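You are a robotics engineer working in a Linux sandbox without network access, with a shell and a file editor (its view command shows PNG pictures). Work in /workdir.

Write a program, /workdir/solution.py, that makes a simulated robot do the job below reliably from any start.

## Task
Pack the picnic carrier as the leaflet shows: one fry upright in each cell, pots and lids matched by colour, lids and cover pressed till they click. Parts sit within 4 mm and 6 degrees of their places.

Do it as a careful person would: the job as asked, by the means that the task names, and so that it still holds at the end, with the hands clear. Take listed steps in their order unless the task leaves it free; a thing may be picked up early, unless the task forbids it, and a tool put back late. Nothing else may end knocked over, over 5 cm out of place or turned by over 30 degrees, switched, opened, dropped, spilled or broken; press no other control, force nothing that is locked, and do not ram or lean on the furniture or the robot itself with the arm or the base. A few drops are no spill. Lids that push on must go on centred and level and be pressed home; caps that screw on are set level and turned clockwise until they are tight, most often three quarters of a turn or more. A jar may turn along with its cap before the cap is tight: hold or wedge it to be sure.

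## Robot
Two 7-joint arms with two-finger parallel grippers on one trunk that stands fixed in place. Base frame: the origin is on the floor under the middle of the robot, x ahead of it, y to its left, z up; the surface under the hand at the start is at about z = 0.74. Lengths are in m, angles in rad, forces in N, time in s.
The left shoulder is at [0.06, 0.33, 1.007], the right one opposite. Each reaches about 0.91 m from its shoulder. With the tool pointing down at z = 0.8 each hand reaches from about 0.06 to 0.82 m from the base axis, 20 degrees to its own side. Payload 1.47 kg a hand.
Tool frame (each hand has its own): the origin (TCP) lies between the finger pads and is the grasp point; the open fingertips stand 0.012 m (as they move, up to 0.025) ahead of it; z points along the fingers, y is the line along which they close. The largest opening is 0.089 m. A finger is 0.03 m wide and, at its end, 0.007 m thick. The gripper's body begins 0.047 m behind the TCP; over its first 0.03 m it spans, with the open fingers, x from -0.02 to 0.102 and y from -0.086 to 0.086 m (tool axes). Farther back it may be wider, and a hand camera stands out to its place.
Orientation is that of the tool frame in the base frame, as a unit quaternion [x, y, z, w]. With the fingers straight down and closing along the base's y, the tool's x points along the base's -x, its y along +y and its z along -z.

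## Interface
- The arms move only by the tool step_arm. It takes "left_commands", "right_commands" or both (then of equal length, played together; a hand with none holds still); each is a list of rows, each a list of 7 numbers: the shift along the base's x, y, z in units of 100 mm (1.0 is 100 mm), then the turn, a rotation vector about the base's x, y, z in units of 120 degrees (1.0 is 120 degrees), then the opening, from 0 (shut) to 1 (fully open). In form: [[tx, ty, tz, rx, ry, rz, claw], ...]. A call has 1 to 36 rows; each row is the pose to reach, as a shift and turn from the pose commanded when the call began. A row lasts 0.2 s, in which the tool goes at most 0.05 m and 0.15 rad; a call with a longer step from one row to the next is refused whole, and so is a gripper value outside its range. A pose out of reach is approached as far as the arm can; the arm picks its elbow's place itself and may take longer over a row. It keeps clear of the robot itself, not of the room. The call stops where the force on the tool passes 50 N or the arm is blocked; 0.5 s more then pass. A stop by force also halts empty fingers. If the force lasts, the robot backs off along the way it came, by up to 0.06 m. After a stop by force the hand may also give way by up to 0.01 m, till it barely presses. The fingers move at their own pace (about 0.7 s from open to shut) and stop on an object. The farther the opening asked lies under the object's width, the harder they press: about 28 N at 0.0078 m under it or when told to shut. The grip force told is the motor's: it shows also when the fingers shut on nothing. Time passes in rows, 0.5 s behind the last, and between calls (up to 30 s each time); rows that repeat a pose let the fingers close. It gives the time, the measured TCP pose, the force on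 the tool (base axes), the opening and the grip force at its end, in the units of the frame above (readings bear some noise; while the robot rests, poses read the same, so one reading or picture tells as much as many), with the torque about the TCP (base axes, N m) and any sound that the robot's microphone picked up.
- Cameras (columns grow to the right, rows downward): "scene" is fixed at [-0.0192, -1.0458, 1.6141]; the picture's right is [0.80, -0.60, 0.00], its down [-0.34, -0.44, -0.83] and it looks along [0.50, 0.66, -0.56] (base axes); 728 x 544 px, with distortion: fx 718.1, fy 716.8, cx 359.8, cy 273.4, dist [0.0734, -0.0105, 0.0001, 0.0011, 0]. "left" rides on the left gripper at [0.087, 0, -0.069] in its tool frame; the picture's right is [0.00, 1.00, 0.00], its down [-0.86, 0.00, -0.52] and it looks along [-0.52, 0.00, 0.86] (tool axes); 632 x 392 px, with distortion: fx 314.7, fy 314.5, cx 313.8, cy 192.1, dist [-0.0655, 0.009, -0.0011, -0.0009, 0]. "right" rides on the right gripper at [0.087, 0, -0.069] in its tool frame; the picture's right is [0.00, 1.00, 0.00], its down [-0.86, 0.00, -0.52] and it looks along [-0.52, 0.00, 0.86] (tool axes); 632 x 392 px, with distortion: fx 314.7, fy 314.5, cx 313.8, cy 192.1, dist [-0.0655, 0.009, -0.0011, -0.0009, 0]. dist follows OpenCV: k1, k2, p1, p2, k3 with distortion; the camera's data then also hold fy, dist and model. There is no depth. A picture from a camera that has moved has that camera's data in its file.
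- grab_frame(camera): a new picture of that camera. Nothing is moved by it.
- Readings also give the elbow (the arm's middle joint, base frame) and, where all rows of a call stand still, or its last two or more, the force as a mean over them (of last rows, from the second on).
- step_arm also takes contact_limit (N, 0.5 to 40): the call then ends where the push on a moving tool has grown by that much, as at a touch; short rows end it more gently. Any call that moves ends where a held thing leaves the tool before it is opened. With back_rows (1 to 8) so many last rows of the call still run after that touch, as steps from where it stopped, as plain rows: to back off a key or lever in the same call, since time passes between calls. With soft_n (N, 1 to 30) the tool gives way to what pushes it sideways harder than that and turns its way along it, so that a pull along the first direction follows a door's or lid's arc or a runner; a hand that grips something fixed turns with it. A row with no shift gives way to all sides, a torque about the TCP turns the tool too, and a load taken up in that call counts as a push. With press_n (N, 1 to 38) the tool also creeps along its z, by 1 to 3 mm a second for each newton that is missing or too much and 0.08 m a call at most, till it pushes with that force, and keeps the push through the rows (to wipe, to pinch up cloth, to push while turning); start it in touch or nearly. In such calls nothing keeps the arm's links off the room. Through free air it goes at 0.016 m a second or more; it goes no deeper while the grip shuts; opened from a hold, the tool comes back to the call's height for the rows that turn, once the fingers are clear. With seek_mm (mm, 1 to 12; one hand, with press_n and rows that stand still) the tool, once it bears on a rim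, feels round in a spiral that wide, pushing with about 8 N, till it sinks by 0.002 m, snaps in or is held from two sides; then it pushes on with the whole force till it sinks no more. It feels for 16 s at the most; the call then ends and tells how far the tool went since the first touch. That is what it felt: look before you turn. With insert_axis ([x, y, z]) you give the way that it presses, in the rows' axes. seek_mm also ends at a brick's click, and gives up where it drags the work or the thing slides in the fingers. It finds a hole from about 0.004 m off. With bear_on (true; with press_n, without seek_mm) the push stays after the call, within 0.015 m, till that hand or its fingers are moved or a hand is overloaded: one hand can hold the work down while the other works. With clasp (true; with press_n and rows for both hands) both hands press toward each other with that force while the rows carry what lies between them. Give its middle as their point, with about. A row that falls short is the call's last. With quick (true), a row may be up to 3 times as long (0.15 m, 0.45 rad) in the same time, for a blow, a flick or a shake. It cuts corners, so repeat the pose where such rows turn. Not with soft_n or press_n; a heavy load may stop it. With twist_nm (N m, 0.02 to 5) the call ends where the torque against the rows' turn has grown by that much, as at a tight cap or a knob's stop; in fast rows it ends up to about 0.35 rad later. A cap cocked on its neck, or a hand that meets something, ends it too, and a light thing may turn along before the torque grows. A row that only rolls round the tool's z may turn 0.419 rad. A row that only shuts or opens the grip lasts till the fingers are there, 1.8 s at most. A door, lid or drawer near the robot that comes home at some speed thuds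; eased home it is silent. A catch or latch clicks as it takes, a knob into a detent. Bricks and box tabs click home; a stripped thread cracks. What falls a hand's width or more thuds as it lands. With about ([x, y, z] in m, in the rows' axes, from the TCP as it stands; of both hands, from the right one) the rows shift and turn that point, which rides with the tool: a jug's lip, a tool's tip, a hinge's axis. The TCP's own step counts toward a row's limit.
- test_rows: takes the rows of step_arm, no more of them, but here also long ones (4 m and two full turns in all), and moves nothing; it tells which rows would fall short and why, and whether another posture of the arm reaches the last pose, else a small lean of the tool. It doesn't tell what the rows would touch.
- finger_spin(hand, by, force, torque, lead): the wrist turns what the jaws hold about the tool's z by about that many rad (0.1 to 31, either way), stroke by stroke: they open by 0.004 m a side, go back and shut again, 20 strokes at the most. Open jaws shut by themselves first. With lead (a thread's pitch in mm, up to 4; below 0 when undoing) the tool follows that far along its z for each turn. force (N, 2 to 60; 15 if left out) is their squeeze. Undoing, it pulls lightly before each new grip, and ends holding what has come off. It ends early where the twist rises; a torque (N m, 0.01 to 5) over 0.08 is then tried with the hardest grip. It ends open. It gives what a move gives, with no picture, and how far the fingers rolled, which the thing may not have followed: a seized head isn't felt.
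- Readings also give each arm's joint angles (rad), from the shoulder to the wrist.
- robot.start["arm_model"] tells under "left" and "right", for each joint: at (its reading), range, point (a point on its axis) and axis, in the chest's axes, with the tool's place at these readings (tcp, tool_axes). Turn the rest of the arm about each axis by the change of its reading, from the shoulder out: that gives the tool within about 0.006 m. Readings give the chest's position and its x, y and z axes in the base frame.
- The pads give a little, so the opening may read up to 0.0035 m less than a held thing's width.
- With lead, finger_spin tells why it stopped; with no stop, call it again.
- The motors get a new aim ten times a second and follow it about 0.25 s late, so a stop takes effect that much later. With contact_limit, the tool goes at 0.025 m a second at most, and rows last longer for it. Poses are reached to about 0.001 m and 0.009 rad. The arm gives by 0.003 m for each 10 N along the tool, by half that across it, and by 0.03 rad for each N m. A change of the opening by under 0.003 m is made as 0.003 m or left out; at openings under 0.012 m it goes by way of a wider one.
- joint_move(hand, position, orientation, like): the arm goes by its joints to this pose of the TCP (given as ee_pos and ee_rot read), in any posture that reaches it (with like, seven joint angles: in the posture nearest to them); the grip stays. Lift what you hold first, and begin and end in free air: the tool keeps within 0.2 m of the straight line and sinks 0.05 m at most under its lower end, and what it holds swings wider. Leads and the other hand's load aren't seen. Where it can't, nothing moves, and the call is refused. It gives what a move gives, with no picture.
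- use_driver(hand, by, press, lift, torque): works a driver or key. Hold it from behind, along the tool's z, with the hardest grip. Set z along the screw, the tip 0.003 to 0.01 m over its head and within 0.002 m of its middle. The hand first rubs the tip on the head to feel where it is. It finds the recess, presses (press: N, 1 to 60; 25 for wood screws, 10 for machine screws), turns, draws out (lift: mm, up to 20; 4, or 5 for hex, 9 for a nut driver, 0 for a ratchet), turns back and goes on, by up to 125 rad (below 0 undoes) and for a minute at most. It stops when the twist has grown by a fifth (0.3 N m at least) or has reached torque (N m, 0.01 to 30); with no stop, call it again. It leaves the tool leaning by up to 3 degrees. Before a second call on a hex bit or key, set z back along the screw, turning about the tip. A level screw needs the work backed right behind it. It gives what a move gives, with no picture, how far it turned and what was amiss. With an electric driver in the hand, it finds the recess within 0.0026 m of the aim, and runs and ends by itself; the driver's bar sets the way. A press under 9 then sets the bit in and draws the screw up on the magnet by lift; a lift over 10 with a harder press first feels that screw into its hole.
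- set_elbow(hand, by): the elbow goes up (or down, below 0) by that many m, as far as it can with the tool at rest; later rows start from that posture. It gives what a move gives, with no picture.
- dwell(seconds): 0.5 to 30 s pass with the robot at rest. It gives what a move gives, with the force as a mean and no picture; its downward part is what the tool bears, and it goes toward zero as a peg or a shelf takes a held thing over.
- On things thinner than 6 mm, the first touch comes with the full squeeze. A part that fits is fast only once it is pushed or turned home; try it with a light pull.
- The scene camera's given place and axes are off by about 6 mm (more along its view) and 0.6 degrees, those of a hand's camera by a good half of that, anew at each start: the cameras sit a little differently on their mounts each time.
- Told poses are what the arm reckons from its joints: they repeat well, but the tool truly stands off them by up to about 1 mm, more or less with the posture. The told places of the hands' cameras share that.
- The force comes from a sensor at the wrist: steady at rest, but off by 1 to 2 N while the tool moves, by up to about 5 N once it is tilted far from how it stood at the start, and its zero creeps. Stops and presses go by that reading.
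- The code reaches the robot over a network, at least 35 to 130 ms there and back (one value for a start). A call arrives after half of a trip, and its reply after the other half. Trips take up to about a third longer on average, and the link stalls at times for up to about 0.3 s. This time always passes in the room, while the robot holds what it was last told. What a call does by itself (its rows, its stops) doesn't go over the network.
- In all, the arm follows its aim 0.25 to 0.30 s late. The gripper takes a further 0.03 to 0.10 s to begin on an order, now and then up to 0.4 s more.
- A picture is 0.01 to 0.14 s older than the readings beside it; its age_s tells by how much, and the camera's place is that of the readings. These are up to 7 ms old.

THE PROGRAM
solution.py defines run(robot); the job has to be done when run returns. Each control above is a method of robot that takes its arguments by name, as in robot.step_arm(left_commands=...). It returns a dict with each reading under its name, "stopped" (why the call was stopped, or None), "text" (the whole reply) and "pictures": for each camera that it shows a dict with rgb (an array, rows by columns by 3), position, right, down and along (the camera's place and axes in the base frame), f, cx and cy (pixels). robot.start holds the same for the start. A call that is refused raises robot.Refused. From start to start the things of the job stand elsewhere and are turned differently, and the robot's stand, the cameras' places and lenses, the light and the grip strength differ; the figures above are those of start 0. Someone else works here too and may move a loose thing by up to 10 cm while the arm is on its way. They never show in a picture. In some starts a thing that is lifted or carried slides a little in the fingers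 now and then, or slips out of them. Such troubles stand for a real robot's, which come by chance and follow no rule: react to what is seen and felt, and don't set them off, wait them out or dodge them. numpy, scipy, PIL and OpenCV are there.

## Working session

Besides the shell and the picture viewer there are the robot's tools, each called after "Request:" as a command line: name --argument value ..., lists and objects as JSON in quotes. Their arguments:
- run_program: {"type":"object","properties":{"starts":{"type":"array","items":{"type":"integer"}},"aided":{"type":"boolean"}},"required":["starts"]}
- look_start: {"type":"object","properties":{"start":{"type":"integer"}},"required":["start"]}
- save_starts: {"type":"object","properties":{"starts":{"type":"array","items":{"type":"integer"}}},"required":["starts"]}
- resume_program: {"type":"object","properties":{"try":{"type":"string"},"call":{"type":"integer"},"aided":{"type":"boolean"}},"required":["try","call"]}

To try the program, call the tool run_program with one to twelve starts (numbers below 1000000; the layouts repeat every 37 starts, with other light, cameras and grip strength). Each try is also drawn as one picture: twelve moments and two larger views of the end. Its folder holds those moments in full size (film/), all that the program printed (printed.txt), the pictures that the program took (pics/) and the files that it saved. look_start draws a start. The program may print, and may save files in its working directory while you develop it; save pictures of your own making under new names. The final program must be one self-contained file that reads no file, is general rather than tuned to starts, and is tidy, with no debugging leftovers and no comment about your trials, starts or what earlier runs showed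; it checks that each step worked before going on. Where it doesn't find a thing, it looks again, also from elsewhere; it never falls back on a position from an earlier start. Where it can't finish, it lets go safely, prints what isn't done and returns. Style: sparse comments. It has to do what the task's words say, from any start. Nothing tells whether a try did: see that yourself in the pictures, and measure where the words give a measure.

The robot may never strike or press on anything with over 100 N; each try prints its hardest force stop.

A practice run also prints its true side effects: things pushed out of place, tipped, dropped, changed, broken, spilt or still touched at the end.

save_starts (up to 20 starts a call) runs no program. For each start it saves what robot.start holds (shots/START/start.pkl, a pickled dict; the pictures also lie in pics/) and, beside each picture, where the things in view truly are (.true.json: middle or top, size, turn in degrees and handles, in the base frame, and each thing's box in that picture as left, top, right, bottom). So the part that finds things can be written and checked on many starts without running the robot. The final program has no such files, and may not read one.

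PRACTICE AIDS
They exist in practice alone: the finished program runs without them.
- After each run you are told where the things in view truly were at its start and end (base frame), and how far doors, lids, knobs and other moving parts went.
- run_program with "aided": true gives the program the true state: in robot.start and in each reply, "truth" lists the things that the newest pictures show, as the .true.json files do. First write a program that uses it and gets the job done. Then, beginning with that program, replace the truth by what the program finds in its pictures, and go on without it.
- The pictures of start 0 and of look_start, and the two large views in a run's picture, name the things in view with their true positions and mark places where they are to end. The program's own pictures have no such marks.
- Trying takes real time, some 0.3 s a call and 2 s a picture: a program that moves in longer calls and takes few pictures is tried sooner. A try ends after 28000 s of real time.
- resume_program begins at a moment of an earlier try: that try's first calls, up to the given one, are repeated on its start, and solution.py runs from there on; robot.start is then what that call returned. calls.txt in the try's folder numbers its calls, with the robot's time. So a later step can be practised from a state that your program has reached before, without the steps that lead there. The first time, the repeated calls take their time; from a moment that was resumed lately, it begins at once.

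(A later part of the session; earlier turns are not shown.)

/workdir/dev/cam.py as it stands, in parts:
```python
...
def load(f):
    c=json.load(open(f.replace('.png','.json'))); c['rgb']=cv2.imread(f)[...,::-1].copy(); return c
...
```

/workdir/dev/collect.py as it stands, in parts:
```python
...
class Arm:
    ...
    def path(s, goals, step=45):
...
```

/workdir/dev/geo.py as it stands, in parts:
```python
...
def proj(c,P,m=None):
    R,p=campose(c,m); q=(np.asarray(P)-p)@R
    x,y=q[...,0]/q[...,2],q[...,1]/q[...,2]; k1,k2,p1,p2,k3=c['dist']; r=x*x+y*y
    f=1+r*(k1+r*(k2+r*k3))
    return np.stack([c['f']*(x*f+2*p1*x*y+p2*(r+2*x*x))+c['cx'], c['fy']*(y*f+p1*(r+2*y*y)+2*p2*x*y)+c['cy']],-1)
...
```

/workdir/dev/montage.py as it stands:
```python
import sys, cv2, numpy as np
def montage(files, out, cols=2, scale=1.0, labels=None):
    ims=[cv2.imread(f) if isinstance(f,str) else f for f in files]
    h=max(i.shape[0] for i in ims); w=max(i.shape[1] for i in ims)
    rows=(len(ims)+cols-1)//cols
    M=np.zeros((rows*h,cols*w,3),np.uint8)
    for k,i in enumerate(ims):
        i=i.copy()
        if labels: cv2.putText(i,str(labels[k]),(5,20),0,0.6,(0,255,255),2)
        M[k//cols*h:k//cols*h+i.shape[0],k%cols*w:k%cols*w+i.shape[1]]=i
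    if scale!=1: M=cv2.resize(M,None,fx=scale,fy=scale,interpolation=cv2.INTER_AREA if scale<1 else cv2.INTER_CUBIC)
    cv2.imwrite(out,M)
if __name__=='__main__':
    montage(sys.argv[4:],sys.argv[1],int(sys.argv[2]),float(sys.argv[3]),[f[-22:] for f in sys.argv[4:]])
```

```bash
cd /workdir
python - <<'E'
import pickle,numpy as np
seen={}
for s in range(37):
    d=pickle.load(open(f'shots/{s}/start.pkl','rb'))
    k=(tuple(np.round(d['left_joint angles'],1)),tuple(np.round(d['right_joint angles'],1)))
    seen.setdefault(k,[]).append((s,d))
for k,v in seen.items():
    d=v[0][1]; print([s for s,_ in v]); 
    for a in ('left','right'): print('  ',a,d[a+'_ee_pos'],d[a+'_joint angles'],d[a+'_elbow'])
m=d['arm_model']
for a in ('left','right'):
    print(a,{k:v for k,v in m[a].items() if k!='joints'} if isinstance(m[a],dict) else '')
    for j in m[a]['joints']: print(j)
E
python - <<'E'
import pickle
for s in (1,):
    for c in pickle.load(open(f'/workdir/runs/012_start{s}/exp.pkl','rb')): print(c['side'],c['T'][:3,3].round(),c['q'])
E
```

```text
[0]
   left [0.4461, 0.2939, 1.0108] [1.286, -0.607, -0.963, 2.196, -0.501, 1.353, -2.604] [0.0608, 0.4789, 1.265]
   right [0.3699, -0.1278, 1.0847] [1.054, -0.4, -0.379, 2.065, -0.145, 1.452, -2.423] [0.0431, -0.4, 1.296]
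[1]
   left [0.4269, 0.1787, 1.0728] [1.278, -0.393, -0.724, 2.016, -0.258, 1.433, -2.512] [0.0709, 0.4131, 1.293]
   right [0.4273, -0.1781, 1.0789] [1.663, -0.588, -0.948, 1.979, -0.468, 1.538, -2.32] [0.115, -0.462, 1.2679]
[2]
   left [0.4213, 0.1909, 1.0281] [1.26, -0.443, -0.747, 2.168, -0.305, 1.319, -2.499] [0.0661, 0.427, 1.2879]
   right [0.4278, -0.176, 1.0435] [1.15, -0.354, -0.644, 2.098, -0.215, 1.335, -2.553] [0.0639, -0.4, 1.2961]
[3]
   left [0.4619, 0.6542, 1.0655] [-0.49, 0.131, -0.206, 1.604, 0.028, 1.408, 2.443] [0.1341, 0.382, 1.291]
   right [0.4268, -0.2523, 1.0423] [1.548, -0.794, -0.951, 2.135, -0.621, 1.546, -2.354] [0.0989, -0.518, 1.2339]
[4]
   left [0.615, 0.2077, 0.9841] [-0.178, 0.36, 0.478, 1.571, -0.171, 1.255, -2.813] [0.2079, 0.3318, 1.2651]
   right [0.5605, -0.2789, 0.9855] [-1.15, 0.489, 1.48, 1.845, -0.51, 1.286, -2.67] [0.1658, -0.438, 1.263]
[5]
   left [0.4023, 0.2284, 1.069] [1.134, -0.548, -0.641, 2.138, -0.318, 1.464, -2.539] [0.0389, 0.4491, 1.279]
   right [0.4462, -0.1226, 1.0615] [0.752, -0.145, -0.239, 1.922, -0.035, 1.36, -2.62] [0.0748, -0.333, 1.304]
[6]
   left [0.3936, 0.2444, 1.0712] [1.332, -0.712, -0.75, 2.15, -0.463, 1.555, -2.417] [0.0558, 0.4961, 1.2541]
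   right [0.4551, -0.0839, 1.0385] [0.483, -0.047, 0.072, 1.887, 0.003, 1.302, -2.588] [0.093, -0.3088, 1.3017]
[7]
   left [0.4306, 0.1694, 0.9999] [0.681, -0.248, -0.248, 2.196, -0.065, 1.187, -2.677] [0.051, 0.3539, 1.304]
   right [0.47, -0.2537, 0.9867] [1.339, -0.394, -1.025, 2.171, -0.36, 1.206, -2.66] [0.084, -0.4248, 1.2879]
[8]
   left [0.4614, 0.3336, 1.0516] [1.154, -0.506, -0.929, 2.053, -0.403, 1.422, -2.789] [0.052, 0.4521, 1.278]
   right [0.4601, -0.0426, 0.9948] [0.468, 0.061, 0.161, 1.888, -0.01, 1.194, -2.51] [0.119, -0.2909, 1.2959]
[9]
   left [0.3973, 0.2373, 1.0672] [1.138, -0.586, -0.648, 2.159, -0.34, 1.477, -2.532] [0.035, 0.4589, 1.2738]
   right [0.437, -0.1522, 1.0434] [1.452, -0.351, -0.867, 2.037, -0.274, 1.347, -2.463] [0.0919, -0.403, 1.2939]
[10]
   left [0.405, 0.2246, 1.0885] [1.058, -0.492, -0.576, 2.068, -0.262, 1.501, -2.581] [0.036, 0.4308, 1.286]
   right [0.3845, -0.0763, 1.0822] [0.763, -0.229, -0.087, 1.951, -0.019, 1.415, -2.461] [0.052, -0.3439, 1.3041]
[11]
   left [0.4914, 0.3969, 1.0308] [-1.536, -0.461, 1.162, 1.991, 0.429, 1.363, 2.632] [0.1041, 0.2169, 1.279]
   right [0.3827, -0.0811, 1.0757] [0.766, -0.243, -0.096, 1.983, -0.023, 1.401, -2.466] [0.049, -0.3469, 1.3041]
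[12]
   left [0.4613, 0.654, 1.0231] [-0.457, 0.133, -0.237, 1.724, 0.031, 1.29, 2.44] [0.1338, 0.3811, 1.291]
   right [0.3648, -0.1433, 1.0816] [1.042, -0.45, -0.384, 2.11, -0.164, 1.454, -2.429] [0.035, -0.4119, 1.292]
[13]
   left [0.272, 0.6698, 0.9994] [-0.63, -0.269, -0.346, 2.208, -0.098, 1.189, 2.213] [0.0249, 0.3268, 1.3029]
   right [0.4583, -0.065, 1.01] [0.494, 0.005, 0.094, 1.911, -0.002, 1.225, -2.555] [0.1051, -0.3001, 1.3001]
[14]
   left [0.439, 0.1463, 1.026] [0.7, -0.199, -0.227, 2.077, -0.047, 1.258, -2.651] [0.0621, 0.344, 1.304]
   right [0.3907, -0.2481, 1.0889] [1.321, -0.712, -0.726, 2.107, -0.45, 1.602, -2.426] [0.054, -0.4949, 1.254]
[15]
   left [0.3872, 0.2545, 1.0883] [0.777, -0.532, -0.401, 2.142, -0.202, 1.501, -2.702] [-0.0017, 0.4199, 1.2842]
   right [0.4967, -0.085, 1.074] [0.199, 0.079, 0.328, 1.646, -0.028, 1.421, -2.611] [0.128, -0.299, 1.2951]
[16]
   left [0.3956, 0.3403, 1.0893] [1.169, -0.805, -0.764, 2.107, -0.522, 1.662, -2.611] [0.0208, 0.515, 1.2371]
   right [0.4625, -0.0118, 1.058] [0.485, 0.117, 0.197, 1.642, -0.023, 1.382, -2.456] [0.1311, -0.2808, 1.292]
[17]
   left [0.3843, 0.2577, 1.0711] [0.599, -0.525, -0.286, 2.208, -0.143, 1.442, -2.775] [-0.017, 0.4, 1.2861]
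   right [0.4467, -0.1202, 1.0313] [0.744, -0.136, -0.232, 2.0, -0.031, 1.272, -2.618] [0.076, -0.3321, 1.304]
[18]
   left [0.4218, 0.1892, 1.0526] [0.675, -0.321, -0.26, 2.108, -0.082, 1.344, -2.697] [0.0341, 0.368, 1.3011]
   right [0.422, -0.2555, 1.0889] [1.602, -0.817, -0.899, 2.009, -0.613, 1.691, -2.335] [0.107, -0.5199, 1.2312]
[19]
   left [0.4469, 0.204, 1.0397] [1.295, -0.386, -0.833, 2.075, -0.288, 1.344, -2.569] [0.076, 0.4151, 1.2919]
   right [0.4423, -0.1375, 1.0262] [1.136, -0.213, -0.616, 2.053, -0.119, 1.264, -2.571] [0.079, -0.3609, 1.3019]
[20]
   left [0.3618, 0.2887, 1.088] [1.086, -0.782, -0.602, 2.197, -0.412, 1.625, -2.532] [0.004, 0.4992, 1.2452]
   right [0.3734, -0.1175, 1.0824] [1.068, -0.368, -0.384, 2.047, -0.136, 1.44, -2.416] [0.0479, -0.3921, 1.2977]
[21]
   left [0.395, 0.2413, 1.0556] [0.623, -0.476, -0.288, 2.218, -0.133, 1.382, -2.751] [-0.0039, 0.394, 1.291]
   right [0.4471, -0.1187, 0.9907] [0.641, -0.11, -0.134, 2.093, -0.016, 1.159, -2.63] [0.08, -0.3239, 1.3041]
[22]
   left [0.414, 0.3373, 1.0367] [1.171, -0.77, -0.86, 2.215, -0.559, 1.503, -2.623] [0.0271, 0.5112, 1.241]
   right [0.4484, -0.1143, 1.0389] [0.634, -0.119, -0.119, 1.963, -0.014, 1.297, -2.623] [0.077, -0.325, 1.3039]
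[23]
   left [0.4027, 0.2279, 1.0344] [1.216, -0.59, -0.724, 2.231, -0.384, 1.389, -2.485] [0.0471, 0.464, 1.272]
   right [0.5197, -0.1954, 0.9785] [2.039, -0.628, -1.471, 1.941, -0.648, 1.328, -2.372] [0.183, -0.456, 1.247]
[24]
   left [0.4243, 0.1854, 1.0396] [0.681, -0.305, -0.264, 2.133, -0.08, 1.306, -2.69] [0.0367, 0.3661, 1.3022]
   right [0.436, -0.1561, 0.9962] [1.454, -0.351, -0.909, 2.164, -0.295, 1.213, -2.461] [0.0931, -0.4051, 1.2929]
[25]
   left [0.4417, 0.1357, 0.9912] [0.7, -0.155, -0.218, 2.135, -0.035, 1.159, -2.641] [0.0711, 0.335, 1.3039]
   right [0.4352, -0.1578, 1.0545] [1.497, -0.396, -0.89, 2.018, -0.312, 1.389, -2.436] [0.0951, -0.416, 1.29]
[26]
   left [0.4454, 0.295, 0.985] [1.309, -0.625, -1.011, 2.255, -0.541, 1.295, -2.585] [0.0639, 0.4851, 1.2608]
   right [0.443, -0.1337, 1.055] [0.976, -0.187, -0.456, 1.965, -0.084, 1.346, -2.595] [0.075, -0.3491, 1.304]
[27]
   left [0.4867, 0.3691, 1.0427] [-0.913, -0.241, 0.737, 2.007, 0.166, 1.316, 2.909] [0.0678, 0.283, 1.301]
   right [0.4991, -0.0982, 0.9891] [0.117, 0.08, 0.382, 1.888, -0.031, 1.178, -2.632] [0.129, -0.3019, 1.295]
[28]
   left [0.4406, 0.1421, 1.0488] [1.192, -0.239, -0.653, 2.002, -0.15, 1.333, -2.553] [0.0791, 0.3689, 1.3019]
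   right [0.4172, -0.1997, 1.0297] [1.398, -0.553, -0.841, 2.178, -0.41, 1.368, -2.421] [0.0769, -0.459, 1.275]
[29]
   left [0.4437, 0.6752, 1.0065] [-0.675, 0.133, -0.061, 1.766, 0.009, 1.241, 2.403] [0.1291, 0.3892, 1.2899]
   right [0.4273, -0.1773, 1.0664] [1.456, -0.466, -0.848, 2.028, -0.347, 1.443, -2.431] [0.0879, -0.4348, 1.284]
[30]
   left [0.4079, 0.2188, 1.0677] [1.463, -0.67, -0.829, 2.105, -0.476, 1.532, -2.368] [0.082, 0.487, 1.259]
   right [0.4498, -0.1081, 1.0271] [0.525, -0.101, -0.007, 1.979, 0.0, 1.264, -2.623] [0.0801, -0.3191, 1.3039]
[31]
   left [0.4371, 0.1501, 1.0388] [0.702, -0.211, -0.23, 2.051, -0.051, 1.299, -2.655] [0.0589, 0.347, 1.3041]
   right [0.4297, -0.1725, 1.0234] [1.436, -0.436, -0.874, 2.133, -0.342, 1.314, -2.44] [0.0881, -0.4279, 1.2871]
[32]
   left [0.4795, 0.2394, 1.0094] [0.794, -0.187, -0.539, 2.089, -0.103, 1.216, -2.843] [0.0718, 0.3561, 1.303]
   right [0.4253, -0.1824, 1.0488] [1.148, -0.375, -0.642, 2.096, -0.227, 1.356, -2.553] [0.0611, -0.4049, 1.2951]
[33]
   left [0.5039, 0.3791, 1.0691] [-1.517, -0.393, 1.18, 1.857, 0.365, 1.449, 2.728] [0.103, 0.2342, 1.285]
   right [0.4604, -0.0445, 0.9864] [0.45, 0.063, 0.175, 1.913, -0.012, 1.168, -2.513] [0.1189, -0.2909, 1.296]
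[34]
   left [0.4805, 0.3767, 1.0553] [-1.457, -0.517, 1.079, 1.967, 0.449, 1.449, 2.644] [0.0921, 0.2029, 1.2741]
   right [0.4888, -0.0437, 1.0373] [0.218, 0.134, 0.4, 1.688, -0.056, 1.332, -2.513] [0.1409, -0.2909, 1.2912]
[35]
   left [0.5415, 0.3439, 1.0443] [-1.761, -0.473, 1.454, 1.787, 0.475, 1.429, 2.751] [0.135, 0.2139, 1.2712]
   right [0.4541, -0.0879, 0.995] [0.478, -0.042, 0.072, 2.007, 0.002, 1.176, -2.595] [0.094, -0.3079, 1.3022]
[36]
   left [0.4504, 0.2872, 1.0195] [1.283, -0.567, -0.951, 2.161, -0.463, 1.36, -2.623] [0.064, 0.4677, 1.271]
   right [0.4474, -0.1198, 1.0426] [0.747, -0.134, -0.232, 1.967, -0.031, 1.306, -2.616] [0.0761, -0.331, 1.3038]
left {'at': [1.28334, -0.56636, -0.95068, 2.16089, -0.46304, 1.35874, -2.62236], 'range': [[-3.05433, 3.05433], [-2.02458, 2.05949], [-3.05433, 3.05433], [-0.05236, 3.15905], [-3.05433, 3.05433], [-1.65806, 3.10669], [-3.05433, 3.05433]], 'point': [[0.06, 0.33, 0.0], [0.06, 0.33, 0.0], [0.0154, 0.4808, 0.2472], [0.0637, 0.4682, 0.2636], [0.3842, 0.3248, 0.2593], [0.3842, 0.3248, 0.2593], [0.4502, 0.2871, 0.1623]], 'axis': [[0.0, 0.0, -1.0], [0.959, 0.2836, 0.0], [0.1522, -0.5146, -0.8438], [0.3625, 0.8233, -0.4367], [-0.8486, 0.4853, 0.2105], [0.4964, 0.8681, 0.0], [0.0001, 0.0, 1.0]], 'slides': [False, False, False, False, False, False, False], 'tcp': [0.4502, 0.2871, 0.0125], 'tool_axes': [[-1.0, 0.0002, 0.0001], [0.0002, 1.0, 0.0], [-0.0001, 0.0, -1.0]]}
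left [ 503.  380. 1038.] [0.232, -0.504, -0.34, 2.501, -0.194, 0.583, 0.021]
left [ 682.  350. 1035.] [0.33, 0.136, -0.384, 1.904, 0.145, 0.576, -0.14]
left [ 682.   40. 1037.] [0.757, 0.394, -0.318, 1.536, -0.187, 0.757, 0.602]
left [ 502.   70. 1036.] [0.904, -0.192, -0.26, 2.208, -0.557, 0.74, 0.977]
left [550.   2. 916.] [0.853, 0.464, -0.325, 1.593, 0.164, 1.112, 1.731]
left [540. -53. 925.] [0.667, 0.342, 0.009, 1.806, -0.003, 0.733, 0.003]
left [500. -89. 915.] [0.571, 0.524, 0.246, 1.494, -0.133, 1.141, -1.405]
left [482. -35. 916.] [0.33, 0.365, 0.442, 1.756, -0.18, 1.054, -2.541]
right [ 502. -381. 1036.] [0.497, -0.569, -0.583, 2.487, -0.436, 0.634, 0.197]
right [ 682. -349. 1037.] [0.702, 0.173, -0.777, 1.899, 0.253, 0.588, -0.211]
right [ 682.  -40. 1036.] [1.098, 0.48, -0.754, 1.545, 0.113, 0.742, 0.421]
right [ 502.  -71. 1036.] [1.478, -0.26, -0.78, 2.185, -0.728, 0.827, 1.096]
right [543. -99. 916.] [1.264, 0.408, -0.932, 1.848, 0.374, 1.07, 1.574]
right [541. -44. 924.] [1.124, 0.213, -0.614, 2.035, 0.194, 0.682, -0.136]
right [506.  -2. 917.] [0.953, 0.337, -0.363, 1.78, 0.134, 1.047, -1.567]
right [480. -53. 916.] [0.798, 0.169, -0.225, 1.99, 0.044, 0.99, -2.693]Traceback (most recent call last):
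  File "<stdin>", line 13, in <module>
KeyError: 'joints'
```

```bash
cd /workdir
ls dev; cat dev/m_base.py | head -40; for f in dev/m_rest*.py; do echo "## $f"; grep -A14 '^def ' $f | cut -c1-260 | head -70; done
```

```text
arm1.py
cam.py
close0.pkl
collect.py
exp_common.py
geo.py
grip.pkl
lib0.py
m_base.py
m_grip.py
m_holder.py
m_leftbase.py
m_rest.py
m_rest2.py
m_rest3.py
m_rest4.py
montage.py
showpk.py
sift_ba.py
truth.py
import sys; sys.path.insert(0,'dev')
from geo import *
from montage import montage
P=pickle.load(open('dev/close0.pkl','rb'))
V=[c for c in P if c['tag']=='base' and c['side']=='right']
def m1(p):
    E={}; pz=p['pz']; w=p['pw']
    E['ring']=np.vstack([circ(p['ro'],p['rz'],k*p['pitch'],p['ry']) for k in(-1,0,1)])
    E['floor']=np.vstack([circ(p['ri'],p['fz'],k*p['pitch'],p['ry']) for k in(-1,0,1)])
    E['foot']=rect(91-p['fi'],72-p['fi'],p['f0'])
    E['ledge']=rect(p['lx'],p['ly'],p['lz'])
    E['top']=rect(p['tx'],p['tx']-19,p['tz'])
    E['p1']=np.vstack([line((-83,p['p1']+s*w,pz),(83,p['p1']+s*w,pz),20) for s in(-1,1)])
    E['p2']=np.vstack([line((p['p2']+s*w,-64,pz),(p['p2']+s*w,8,pz),10) for s in(-1,1)])
    E['p3']=np.vstack([line((26,p['p3']+s*w,pz),(83,p['p3']+s*w,pz),8) for s in(-1,1)])
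    E['well']=circ(p['wo'],p['wz'],p['wx'],p['wy'])
    E['welli']=circ(p['wi'],p['wz']-p['wd'],p['wx'],p['wy'])
    E['infloor']=rect(p['ix'],p['ix']-19,p['fz'])
    S=[('b',(-89,-70,0),(89,70,3)),('c',p['wx'],p['wy'],p['wo'],p['wi'],0,p['wz']),('b',(-84,p['p1']-w,0),(84,p['p1']+w,pz)),('b',(p['p2']-w,-65,0),(p['p2']+w,10,pz)),('b',(24,p['p3']-w,0),(84,p['p3']+w,pz))]
    for k in(-1,0,1): S.append(('c',k*p['pitch'],p['ry'],p['ro'],p['ri'],0,p['rz']))
    tx,ty=p['tx']+.8,p['tx']-19+.8
    for s in(-1,1):
        S+=[('b',(s*88-3,-72,4),(s*88+3,72,p['lz'])),('b',(-91,s*69-3,4),(91,s*69+3,p['lz'])),('b',(s*tx-.8,-ty,0),(s*tx+.8,ty,p['tz'])),('b',(-tx,s*ty-.8,0),(tx,s*ty+.8,p['tz']))]
    return E,S
MOUNT['right']=np.array([2.98,8.18,-1.03,-1.68,0.03,-5.88])/1000
par=dict(x=651.97,y=18.36,yaw=89.48,z=741.4,ro=25.6,rz=22.1,pitch=55,ry=37.04,ri=21.3,fz=6,lz=15.8,lx=91,ly=72,tx=82.3,tz=28,fi=1.1,f0=0,pz=26,pw=1.4,p1=9.7,p2=23.6,p3=-16.6,wo=22,wi=18,wd=2.5,wz=24,wx=53.56,wy=-40.56,ix=82)
if __name__=='__main__':
    free=[k for k in par if k not in('tz','f0')]
    fit(V,m1,par,free,cal=['right'],radii=(2,2,1.5,1.5,1.5))
    pickle.dump((MOUNT,par),open('tmp/b.pkl','wb'))
    montage([draw(V[i],m1,par,scale=2.6) for i in (1,6)],'tmp/m1.png',2)
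## dev/m_rest.py
def m0(p):
    hx,hy,w=p['hx'],p['hy'],p['w']
    E={'top':rect(hx,hy,50,n=20),'foot':rect(hx-p['fi'],hy-p['fi'],p['fz'],n=20),'in':rect(hx-w,hy-w,50,n=20),'floor':rect(hx-w,hy-w,p['flz'],n=20)}
    E['vert']=np.vstack([line((a*hx,b*hy,5),(a*hx,b*hy,50)) for a in(-1,1) for b in(-1,1)])
    S=[('b',(-hx+2,-hy+2,0),(hx-2,hy-2,2))]
    for s in(-1,1): S+=[('b',(s*(hx-w/2)-w/2,-hy,4),(s*(hx-w/2)+w/2,hy,50)),('b',(-hx,s*(hy-w/2)-w/2,4),(hx,s*(hy-w/2)+w/2,50))]
    return E,S
par=dict(x=492,y=139,yaw=143.6,z=740.4,hx=51,hy=34.5,w=2.3,fi=0,fz=1.5,flz=3)
fit(V,m0,par,list(par),radii=(2,2,1.5,1.5))
for c in V:
    pass
a=ortho(V[6],par,49,56,40,0.125,2.).astype(float)
for nm,pr in [('x',a[45:62,:,1].mean(0)),('y',a[:,60:78,1].mean(1))]:
    pk=[i for i in range(60,len(pr)-60) if pr[i]==pr[i-10:i+10].max() and pr[i]>np.median(pr)+12]
    print(nm,[round(i*.125-(56 if nm=='x' else 40),1) for i in pk])
--
def m1(p):
    E={}; S=[]
    for k,h in((1,p['hl']),(0,p['hs']),(-1,p['hs'])):
        y=k*p['pitch']+p['y0']; t=p['t']; z=p['dz']
        E[f'top{k}']=np.vstack([line((-h,y+s*t,z),(h,y+s*t,z),16) for s in(-1,1)])
        E[f'end{k}']=np.vstack([line((a*h,y+s*t,16),(a*h,y+s*t,z),8) for s in(-1,1) for a in(-1,1)])
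        S.append(('b',(-h,y-t,6),(h,y+t,z)))
    E['rack']=rect(p['rx'],p['ry'],p['rz']); E['rfoot']=rect(p['rx'],p['ry'],0)
    S.append(('b',(-p['rx'],-p['ry'],0),(p['rx'],p['ry'],p['rz'])))
    return E,S
par2=dict(x=689.7,y=181.7,yaw=-104,z=740.4,hl=47.5,hs=31,pitch=40,y0=0,t=1.5,dz=56,rx=40,ry=54,rz=14)
fit(V,m1,par2,['x','y','yaw','rx','ry','rz'],radii=(5,4,3,2))
fit(V,m1,par2,[k for k in par2 if k!='z'],radii=(2,2,1.5,1.5))
def face(c,par,y,res=0.2):
    X,Z=np.meshgrid(np.arange(-56,56,res),np.arange(0,62,res)[::-1]); E=np.zeros((X.size,6)); E[:,0]=X.ravel(); E[:,1]=y; E[:,2]=Z.ravel()
    uv=proj(c,world(E,(par['x'],par['y'],par['yaw'],par['z']))[0]).astype(np.float32)
    return np.clip(cv2.remap(c['rgb'][...,::-1].astype(np.float32),uv[:,0].reshape(X.shape),uv[:,1].reshape(X.shape),cv2.INTER_CUBIC)*1.5,0,255).astype(np.uint8)
montage([face(V[1],par2,-41.5),face(P[22-22+27],par2,-41.5),face(V[4],par2,41.5),draw(V[2],m1,par2,scale=2),draw(V[3],m1,par2,scale=2),draw(V[4],m1,par2,scale=2)],'tmp/m1.png',3)
## dev/m_rest2.py
def mc(p):
    hx,hy=p['hx'],p['hy']
    E={'top':rect(hx,hy,p['h'],n=20),'foot':rect(p['bx'],p['by'],0,n=20),'band':rect(p['bx'],p['by'],p['bz'],n=20),'handle':rect(p['ax'],p['ay'],p['az'],n=10),'hfoot':rect(p['ax'],p['ay'],p['h'],n=10)}
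    E['vert']=np.vstack([line((a*hx,b*hy,12),(a*hx,b*hy,p['h'])) for a in(-1,1) for b in(-1,1)])
    return E,[('b',(-p['ax'],-p['ay'],p['h']),(p['ax'],p['ay'],p['az']))]
V=[c for c in P if c['tag']=='cover']
print(onz(P[9],[(203,184),(357,101),(420,222),(267,303)],0.745).round(4))
c=onz(P[9],[(203,184),(357,101),(420,222),(267,303)],0.745); ce=c.mean(0)*1000; d=c[1]-c[0]+c[2]-c[3]
par=dict(x=ce[0],y=ce[1],yaw=np.degrees(np.arctan2(d[1],d[0])),z=741.6,hx=90,hy=71,h=76,bx=91,by=72,bz=10,ax=40,ay=8,az=96)
fit(V,mc,par,['x','y','yaw','h','az'],radii=(6,4,3),thr=2)
fit(V,mc,par,[k for k in par if k!='z'],radii=(3,2,2,1.5),thr=2)
montage([draw(V[i],mc,par,scale=2.2) for i in (0,2,3)]+[draw(P[16],mc,par,box=np.array([400,150,632,392]),scale=2.5),draw(P[24],mc,par,box=np.array([230,220,420,380]),scale=3.5),draw(P[15],mc,par,box=np.array([200,230,430,380]),scale=3)],'tmp/m1.png',3)
## dev/m_rest3.py
def mc(p):
    E={'handle':rect(p['ax'],p['ay'],p['az'],n=10),'hfoot':rect(p['ax'],p['ay'],p['h'],n=10)}
    E['hv']=np.vstack([line((a*p['ax'],b*p['ay'],85),(a*p['ax'],b*p['ay'],100),5) for a in(-1,1) for b in(-1,1)])
    E['bo']=np.vstack([rect(p['bx'],p['by'],0,n=20),rect(p['bx'],p['by'],p['bz'],n=20)])
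    E['bi']=np.vstack([rect(p['ix'],p['ix']-19,0,n=20),rect(p['ix'],p['ix']-19,p['bz'],n=20)])
    S=[('b',(-p['ax'],-p['ay'],p['h']),(p['ax'],p['ay'],p['az']))]
    for s in(-1,1): S+=[('b',(s*88.5-1.2,-70,0),(s*88.5+1.2,70,p['bz'])),('b',(-89,s*69.5-1.2,0),(89,s*69.5+1.2,p['bz']))]
    return E,S
V=[P[i] for i in (9,10,11,12,13,15,18,23,24)]
par=dict(x=751.07,y=-367.5,yaw=-62.09,z=741.6,h=82,bx=90,by=71,bz=11,ix=87,ax=37,ay=7.5,az=104)
fit(V,mc,par,[k for k in par if k!='z'],radii=(3,2,2,1.5),thr=3)
ims=[draw(P[11],mc,par,scale=2)]
V=[c for c in P if c['tag']=='pots']+[P[2],P[10]]
def cyl(r,z0,z1,eye):
    d=np.hypot(*eye[:2]); a=np.arctan2(eye[1],eye[0]); b=np.arccos(min(1,r/d))
    return [line((r*np.cos(t),r*np.sin(t),z0),(r*np.cos(t),r*np.sin(t),z1),6) for t in(a-b,a+b)]
def sil(E,names,eye):
    q=E[:,:2]; n=q/np.linalg.norm(q,axis=1)[:,None]; v=eye[:2]-q; v/=np.linalg.norm(v,axis=1)[:,None]
    return (names!='side')|(abs((n*v).sum(1))<0.06)
def side(r,z0,z1): return np.vstack([line((r*np.cos(t),r*np.sin(t),z0),(r*np.cos(t),r*np.sin(t),z1),4) for t in np.arange(60)*np.pi/30])
def mp(p): return {'top':circ(p['rt'],p['h']),'in':circ(p['ri'],p['h']),'foot':circ(p['rf'],0),'side':side(p['rs'],p['za'],p['zb'])},[('c',0,0,min(p['rs'],p['rf'],p['rt'])-.3,0,0,p['h'])]
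def ml(p): return {'top':circ(p['rt'],p['h']),'foot':circ(p['rf'],0)},[('c',0,0,min(p['rf'],p['rt'])-.3,0,0,p['h'])]
for x,y in[(537,-120),(567,-292)]:
    par=dict(x=x+1,y=y+1,yaw=0,z=741.6,rt=22,ri=19,h=42,rf=20,rs=21,za=8,zb=25)
    fit(V,mp,par,['x','y','rt','ri','h','rf','rs'],radii=(3,2,2,1.5),pre=sil)
    if x==537: ims+=[draw(P[19],lambda p:({k:v for k,v in mp(p)[0].items() if k!='side'},mp(p)[1]),par,scale=4),draw(P[18],lambda p:({k:v for k,v in mp(p)[0].items() if k!='side'},mp(p)[1]),par,scale=4)]
for x,y in[(485,-200),(413,-275)]:
    par=dict(x=x+1,y=y+1,yaw=0,z=741.6,rt=24,h=12,rf=24)
    fit(V,ml,par,['x','y','rt','h','rf'],radii=(3,2,2,1.5))
ims.append(draw(P[21],ml,par,scale=4))
def ms(p): return {'top':circ(p['rt'],p['h']),'cap':circ(p['rt'],p['cz']),'foot':circ(p['rf'],0),'side':side(p['rs'],8,45)},[('c',0,0,15.5,0,0,p['h'])]
par=dict(x=660,y=-136,yaw=0,z=741.6,rt=17,h=66,cz=54,rf=17,rs=17)
fit([P[i] for i in(0,1,3,5,6,9,10,19,23,24,15,18)],ms,par,['x','y','rt','h','rf','rs','cz'],radii=(3,2,2,1.5),pre=sil)
ims.append(draw(P[23],lambda p:({k:v for k,v in ms(p)[0].items() if k!='side'},ms(p)[1]),par,scale=3.3))
ims.append(P[46]['rgb'][60:300,180:450,::-1].repeat(2,0).repeat(2,1)[:440,:500])
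montage(ims,'tmp/m1.png',3,0.9)
# tray
print(onz(P[41],[(168,62),(378,3),(455,290),(250,366)],0.752).round(4))
## dev/m_rest4.py
def mc(p):
    E={'handle':rect(p['ax'],p['ay'],p['az'],n=10),'hfoot':rect(p['ax'],p['ay'],p['h'],n=10)}
    E['hv']=np.vstack([line((a*p['ax'],b*p['ay'],85),(a*p['ax'],b*p['ay'],100),5) for a in(-1,1) for b in(-1,1)])
    E['bo']=np.vstack([rect(p['bx'],p['bx']-19,0,n=20),rect(p['bx'],p['bx']-19,p['bz'],n=20)])
    E['bi']=np.vstack([rect(p['ix'],p['ix']-19,0,n=20),rect(p['ix'],p['ix']-19,p['bz'],n=20)])
    E['top']=rect(p['hx'],p['hx']-19,p['ht'],n=20)
    S=[('b',(-p['ax'],-p['ay'],p['h']),(p['ax'],p['ay'],p['az']))]
    b,i=p['bx'],p['ix']
    for s in(-1,1): S+=[('b',(min(s*b,s*i),19-b,0),(max(s*b,s*i),b-19,p['bz'])),('b',(-b,min(s*(b-19),s*(i-19)),0),(b,max(s*(b-19),s*(i-19)),p['bz']))]
    return E,S
V=[P[i] for i in (9,10,11,12,13,15,18,23,24)]
par=dict(x=751.07,y=-367.5,yaw=-62.09,z=741.6,h=82,bx=90.5,bz=11.5,ix=86.5,ax=37.5,ay=7.5,az=104,hx=88.7,ht=81.6)
fit(V,mc,par,[k for k in par if k!='z'],radii=(2,2,1.5,1.5),thr=3)
montage([draw(P[i],mc,par,scale=1.9) for i in (10,11,13)],'tmp/m1.png',3)
# pot profile from silhouettes
```

```bash
cd /workdir; cat > dev/data.py <<'E'
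import glob, json, pickle, cv2, numpy as np, os
def raw(folder):
    meta=pickle.load(open(folder+'/exp.pkl','rb'))
    files=[f for f in sorted(glob.glob(folder+'/pics/*.png')) if not os.path.basename(f).startswith('000_')]
    assert len(files)==len(meta),(len(files),len(meta))
    for m,f in zip(meta,files): m['rgb']=cv2.imread(f)[...,::-1].copy()
    return meta
GOOD=['runs/012_start%d'%s for s in (1,5,7,8,16,25,36)]+['runs/011_start18']
HALF=['runs/012_start%d'%s for s in (3,12,13,27,33)]
def truths(meta):
    T={}
    for c in meta:
        for t in c['truth']: T[(t['name'],tuple(t['centre']))]=t
    return list(T.values())
E
cat > tmp/col.py <<'E'
import sys; sys.path.insert(0,'dev')
from data import *
from geo import proj
from collections import defaultdict
A=defaultdict(list); names=set()
for f in GOOD+HALF:
    M=raw(f); T=truths(M); names|={t['name'] for t in T}
    for side in ('left','right'):
        if side=='left' and f in HALF: continue
        V=[c for c in M if c['side']==side]
        px=np.concatenate([c['rgb'][20:240:4,::4].reshape(-1,3) for c in V[:4]]).astype(float)
        k=(px.min(1)>60)&(px.max(1)<1.45*px.min(1))&(px[:,0]>0.85*px[:,2]); tab=np.median(px[k],0); print(f[-7:],side,tab,k.mean().round(2),end=' | ')
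        for t in T:
            n=t['name']; c=np.array(t['centre']); y=np.radians(t['yaw']); R=np.array([[np.cos(y),-np.sin(y),0],[np.sin(y),np.cos(y),0],[0,0,1]])
            S={'carrier base':{'teal':[(-30,-27,-8),(-50,-20,-8),(89,0,2)],'ringY':[(55+23.5,37,8),(55,60.5,8)],'ringP':[(0,60.5,8),(0,13.5,8)],'ringW':[(-55,60.5,8),(-78.5,37,8)]},'ice pack':{'ice':[(0,0,31),(0,0,0),(10,0,10)]},'parmesan shaker':{'green':[(0,0,33),(7,3,33)],'beige':[(0,0,-20)]},'fry holder':{'red':[(0,0,0),(30,20,10),(-30,-20,10)]},'zucchini fry':{'fry':[(0,0,5),(0,20,5)],'tray':[(19,0,-15)]},'white pot lid':{'lidW':[(0,0,6)]},'purple pot lid':{'lidP':[(0,0,6)]},'yellow pot lid':{'lidY':[(0,0,6)]},'short divider':{'wood':[(30,20,-14)]},'mayonnaise pot':{'sauceW':[(0,0,18)]},'horseradish pot':{'sauceP':[(0,0,18)]},'mustard pot':{'sauceY':[(0,0,18)]}}.get(n,{})
            for v in V:
                im=cv2.blur(v['rgb'],(2,2))
                for k,P in S.items():
                    for p in P:
                        X=c+R@p/1000
                        if (X-v['position'])@v['along']<0.1: continue
                        u=proj(v,X)
                        if 5<u[0]<627 and 5<u[1]<240:
                            q=np.log((im[int(u[1]+.5),int(u[0]+.5)]+8.)/(tab+8)); A[k].append((q[0]-q[1],q[1]-q[2],q.mean()))
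print(names)
for k,v in A.items():
    v=np.array(v); h=np.degrees(np.arctan2(v[:,1],v[:,0])); m=np.degrees(np.arctan2(np.median(v[:,1]),np.median(v[:,0]))); h=(h-m+180)%360-180+m
    P=lambda x,d=2:np.percentile(x,[5,25,50,75,95]).round(d)
    print('%7s %4d'%(k,len(v)),'hue',P(h,0),'sat',P(np.hypot(v[:,0],v[:,1])),'L',P(v[:,2]))
E
python tmp/col.py
```

```text
_start1 left [142. 134. 121.] 0.77 | _start1 right [151. 146. 133.] 0.77 | _start5 left [149. 143. 130.] 0.73 | _start5 right [160. 152. 142.] 0.68 | _start7 left [140. 136. 127.] 0.67 | _start7 right [151. 143. 129.] 0.67 | _start8 left [147. 144. 123.] 0.74 | _start8 right [128. 125. 111.] 0.65 | start16 left [135. 123. 105.] 0.74 | start16 right [119. 116. 102.] 0.83 | start25 left [145. 132. 109.] 0.74 | start25 right [145. 141. 121.] 0.84 | start36 left [178. 164. 146.] 0.69 | start36 right [160. 158. 143.] 0.79 | start18 left [158. 148. 131.] 0.57 | start18 right [154. 146. 134.] 0.64 | _start3 right [146. 138. 132.] 0.7 | start12 right [141. 146. 140.] 0.65 | start13 right [136. 140. 129.] 0.84 | start27 right [157. 152. 132.] 0.84 | start33 right [131. 128. 113.] 0.85 | {'parmesan shaker', 'horseradish pot', 'fry holder', 'long divider', 'ice pack', 'white pot lid', 'mustard pot', 'carrier base', 'mayonnaise pot', 'short divider', 'zucchini fry'}
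   teal  347 hue [-178. -174. -173. -171. -168.] sat [0.11 0.43 0.54 0.65 0.75] L [-0.81 -0.53 -0.38 -0.26 -0.11]
  ringW  186 hue [-313. -183. -174. -167.  -85.] sat [0.01 0.03 0.09 0.37 0.58] L [-0.91 -0.56 -0.18  0.08  0.28]
  ringY  205 hue [ 74.  78.  81. 148. 184.] sat [0.24 0.45 0.59 0.81 1.07] L [-1.11 -0.74 -0.51 -0.3  -0.14]
  ringP  229 hue [-175. -166.  -96.  -63.  -55.] sat [0.27 0.37 0.46 0.57 0.69] L [-1.16 -0.81 -0.62 -0.46 -0.25]
 sauceY   77 hue [68. 72. 75. 76. 77.] sat [0.51 0.59 0.65 0.72 0.8 ] L [-0.39 -0.28 -0.19 -0.1   0.01]
  green  136 hue [129. 135. 139. 141. 142.] sat [0.39 0.5  0.57 0.64 0.69] L [-0.76 -0.49 -0.4  -0.33 -0.22]
  beige   78 hue [ 66.  73.  75. 120. 141.] sat [0.3  0.34 0.38 0.47 0.61] L [-0.95 -0.49 -0.3  -0.15 -0.02]
    red  150 hue [-4. -0.  2.  4.  9.] sat [0.47 0.72 0.88 1.31 1.6 ] L [-2.03 -1.45 -0.79 -0.53 -0.31]
   wood  149 hue [46. 51. 54. 57. 59.] sat [0.31 0.34 0.37 0.4  0.45] L [-0.42 -0.25 -0.15 -0.04  0.06]
    fry  367 hue [56. 62. 65. 67. 70.] sat [0.4  0.45 0.48 0.52 0.57] L [-0.45 -0.15 -0.02  0.07  0.17]
   tray  207 hue [-300. -141. -137. -135. -131.] sat [0.13 0.24 0.27 0.28 0.49] L [-0.6  -0.42 -0.3  -0.19  0.02]
 sauceW   44 hue [ 35.  59.  82. 100. 205.] sat [0.02 0.03 0.04 0.07 0.1 ] L [0.25 0.33 0.4  0.43 0.49]
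 sauceP   29 hue [55. 58. 65. 70. 73.] sat [0.2  0.22 0.24 0.29 0.34] L [-0.03  0.06  0.14  0.18  0.25]
    ice   52 hue [-141. -139. -137. -135. -129.] sat [0.53 0.63 0.7  0.73 0.79] L [-0.66 -0.45 -0.29 -0.11  0.04]
   lidW    4 hue [-124. -107.  -51.    3.   18.] sat [0.   0.01 0.04 0.08 0.08] L [0.29 0.32 0.34 0.37 0.41]
```

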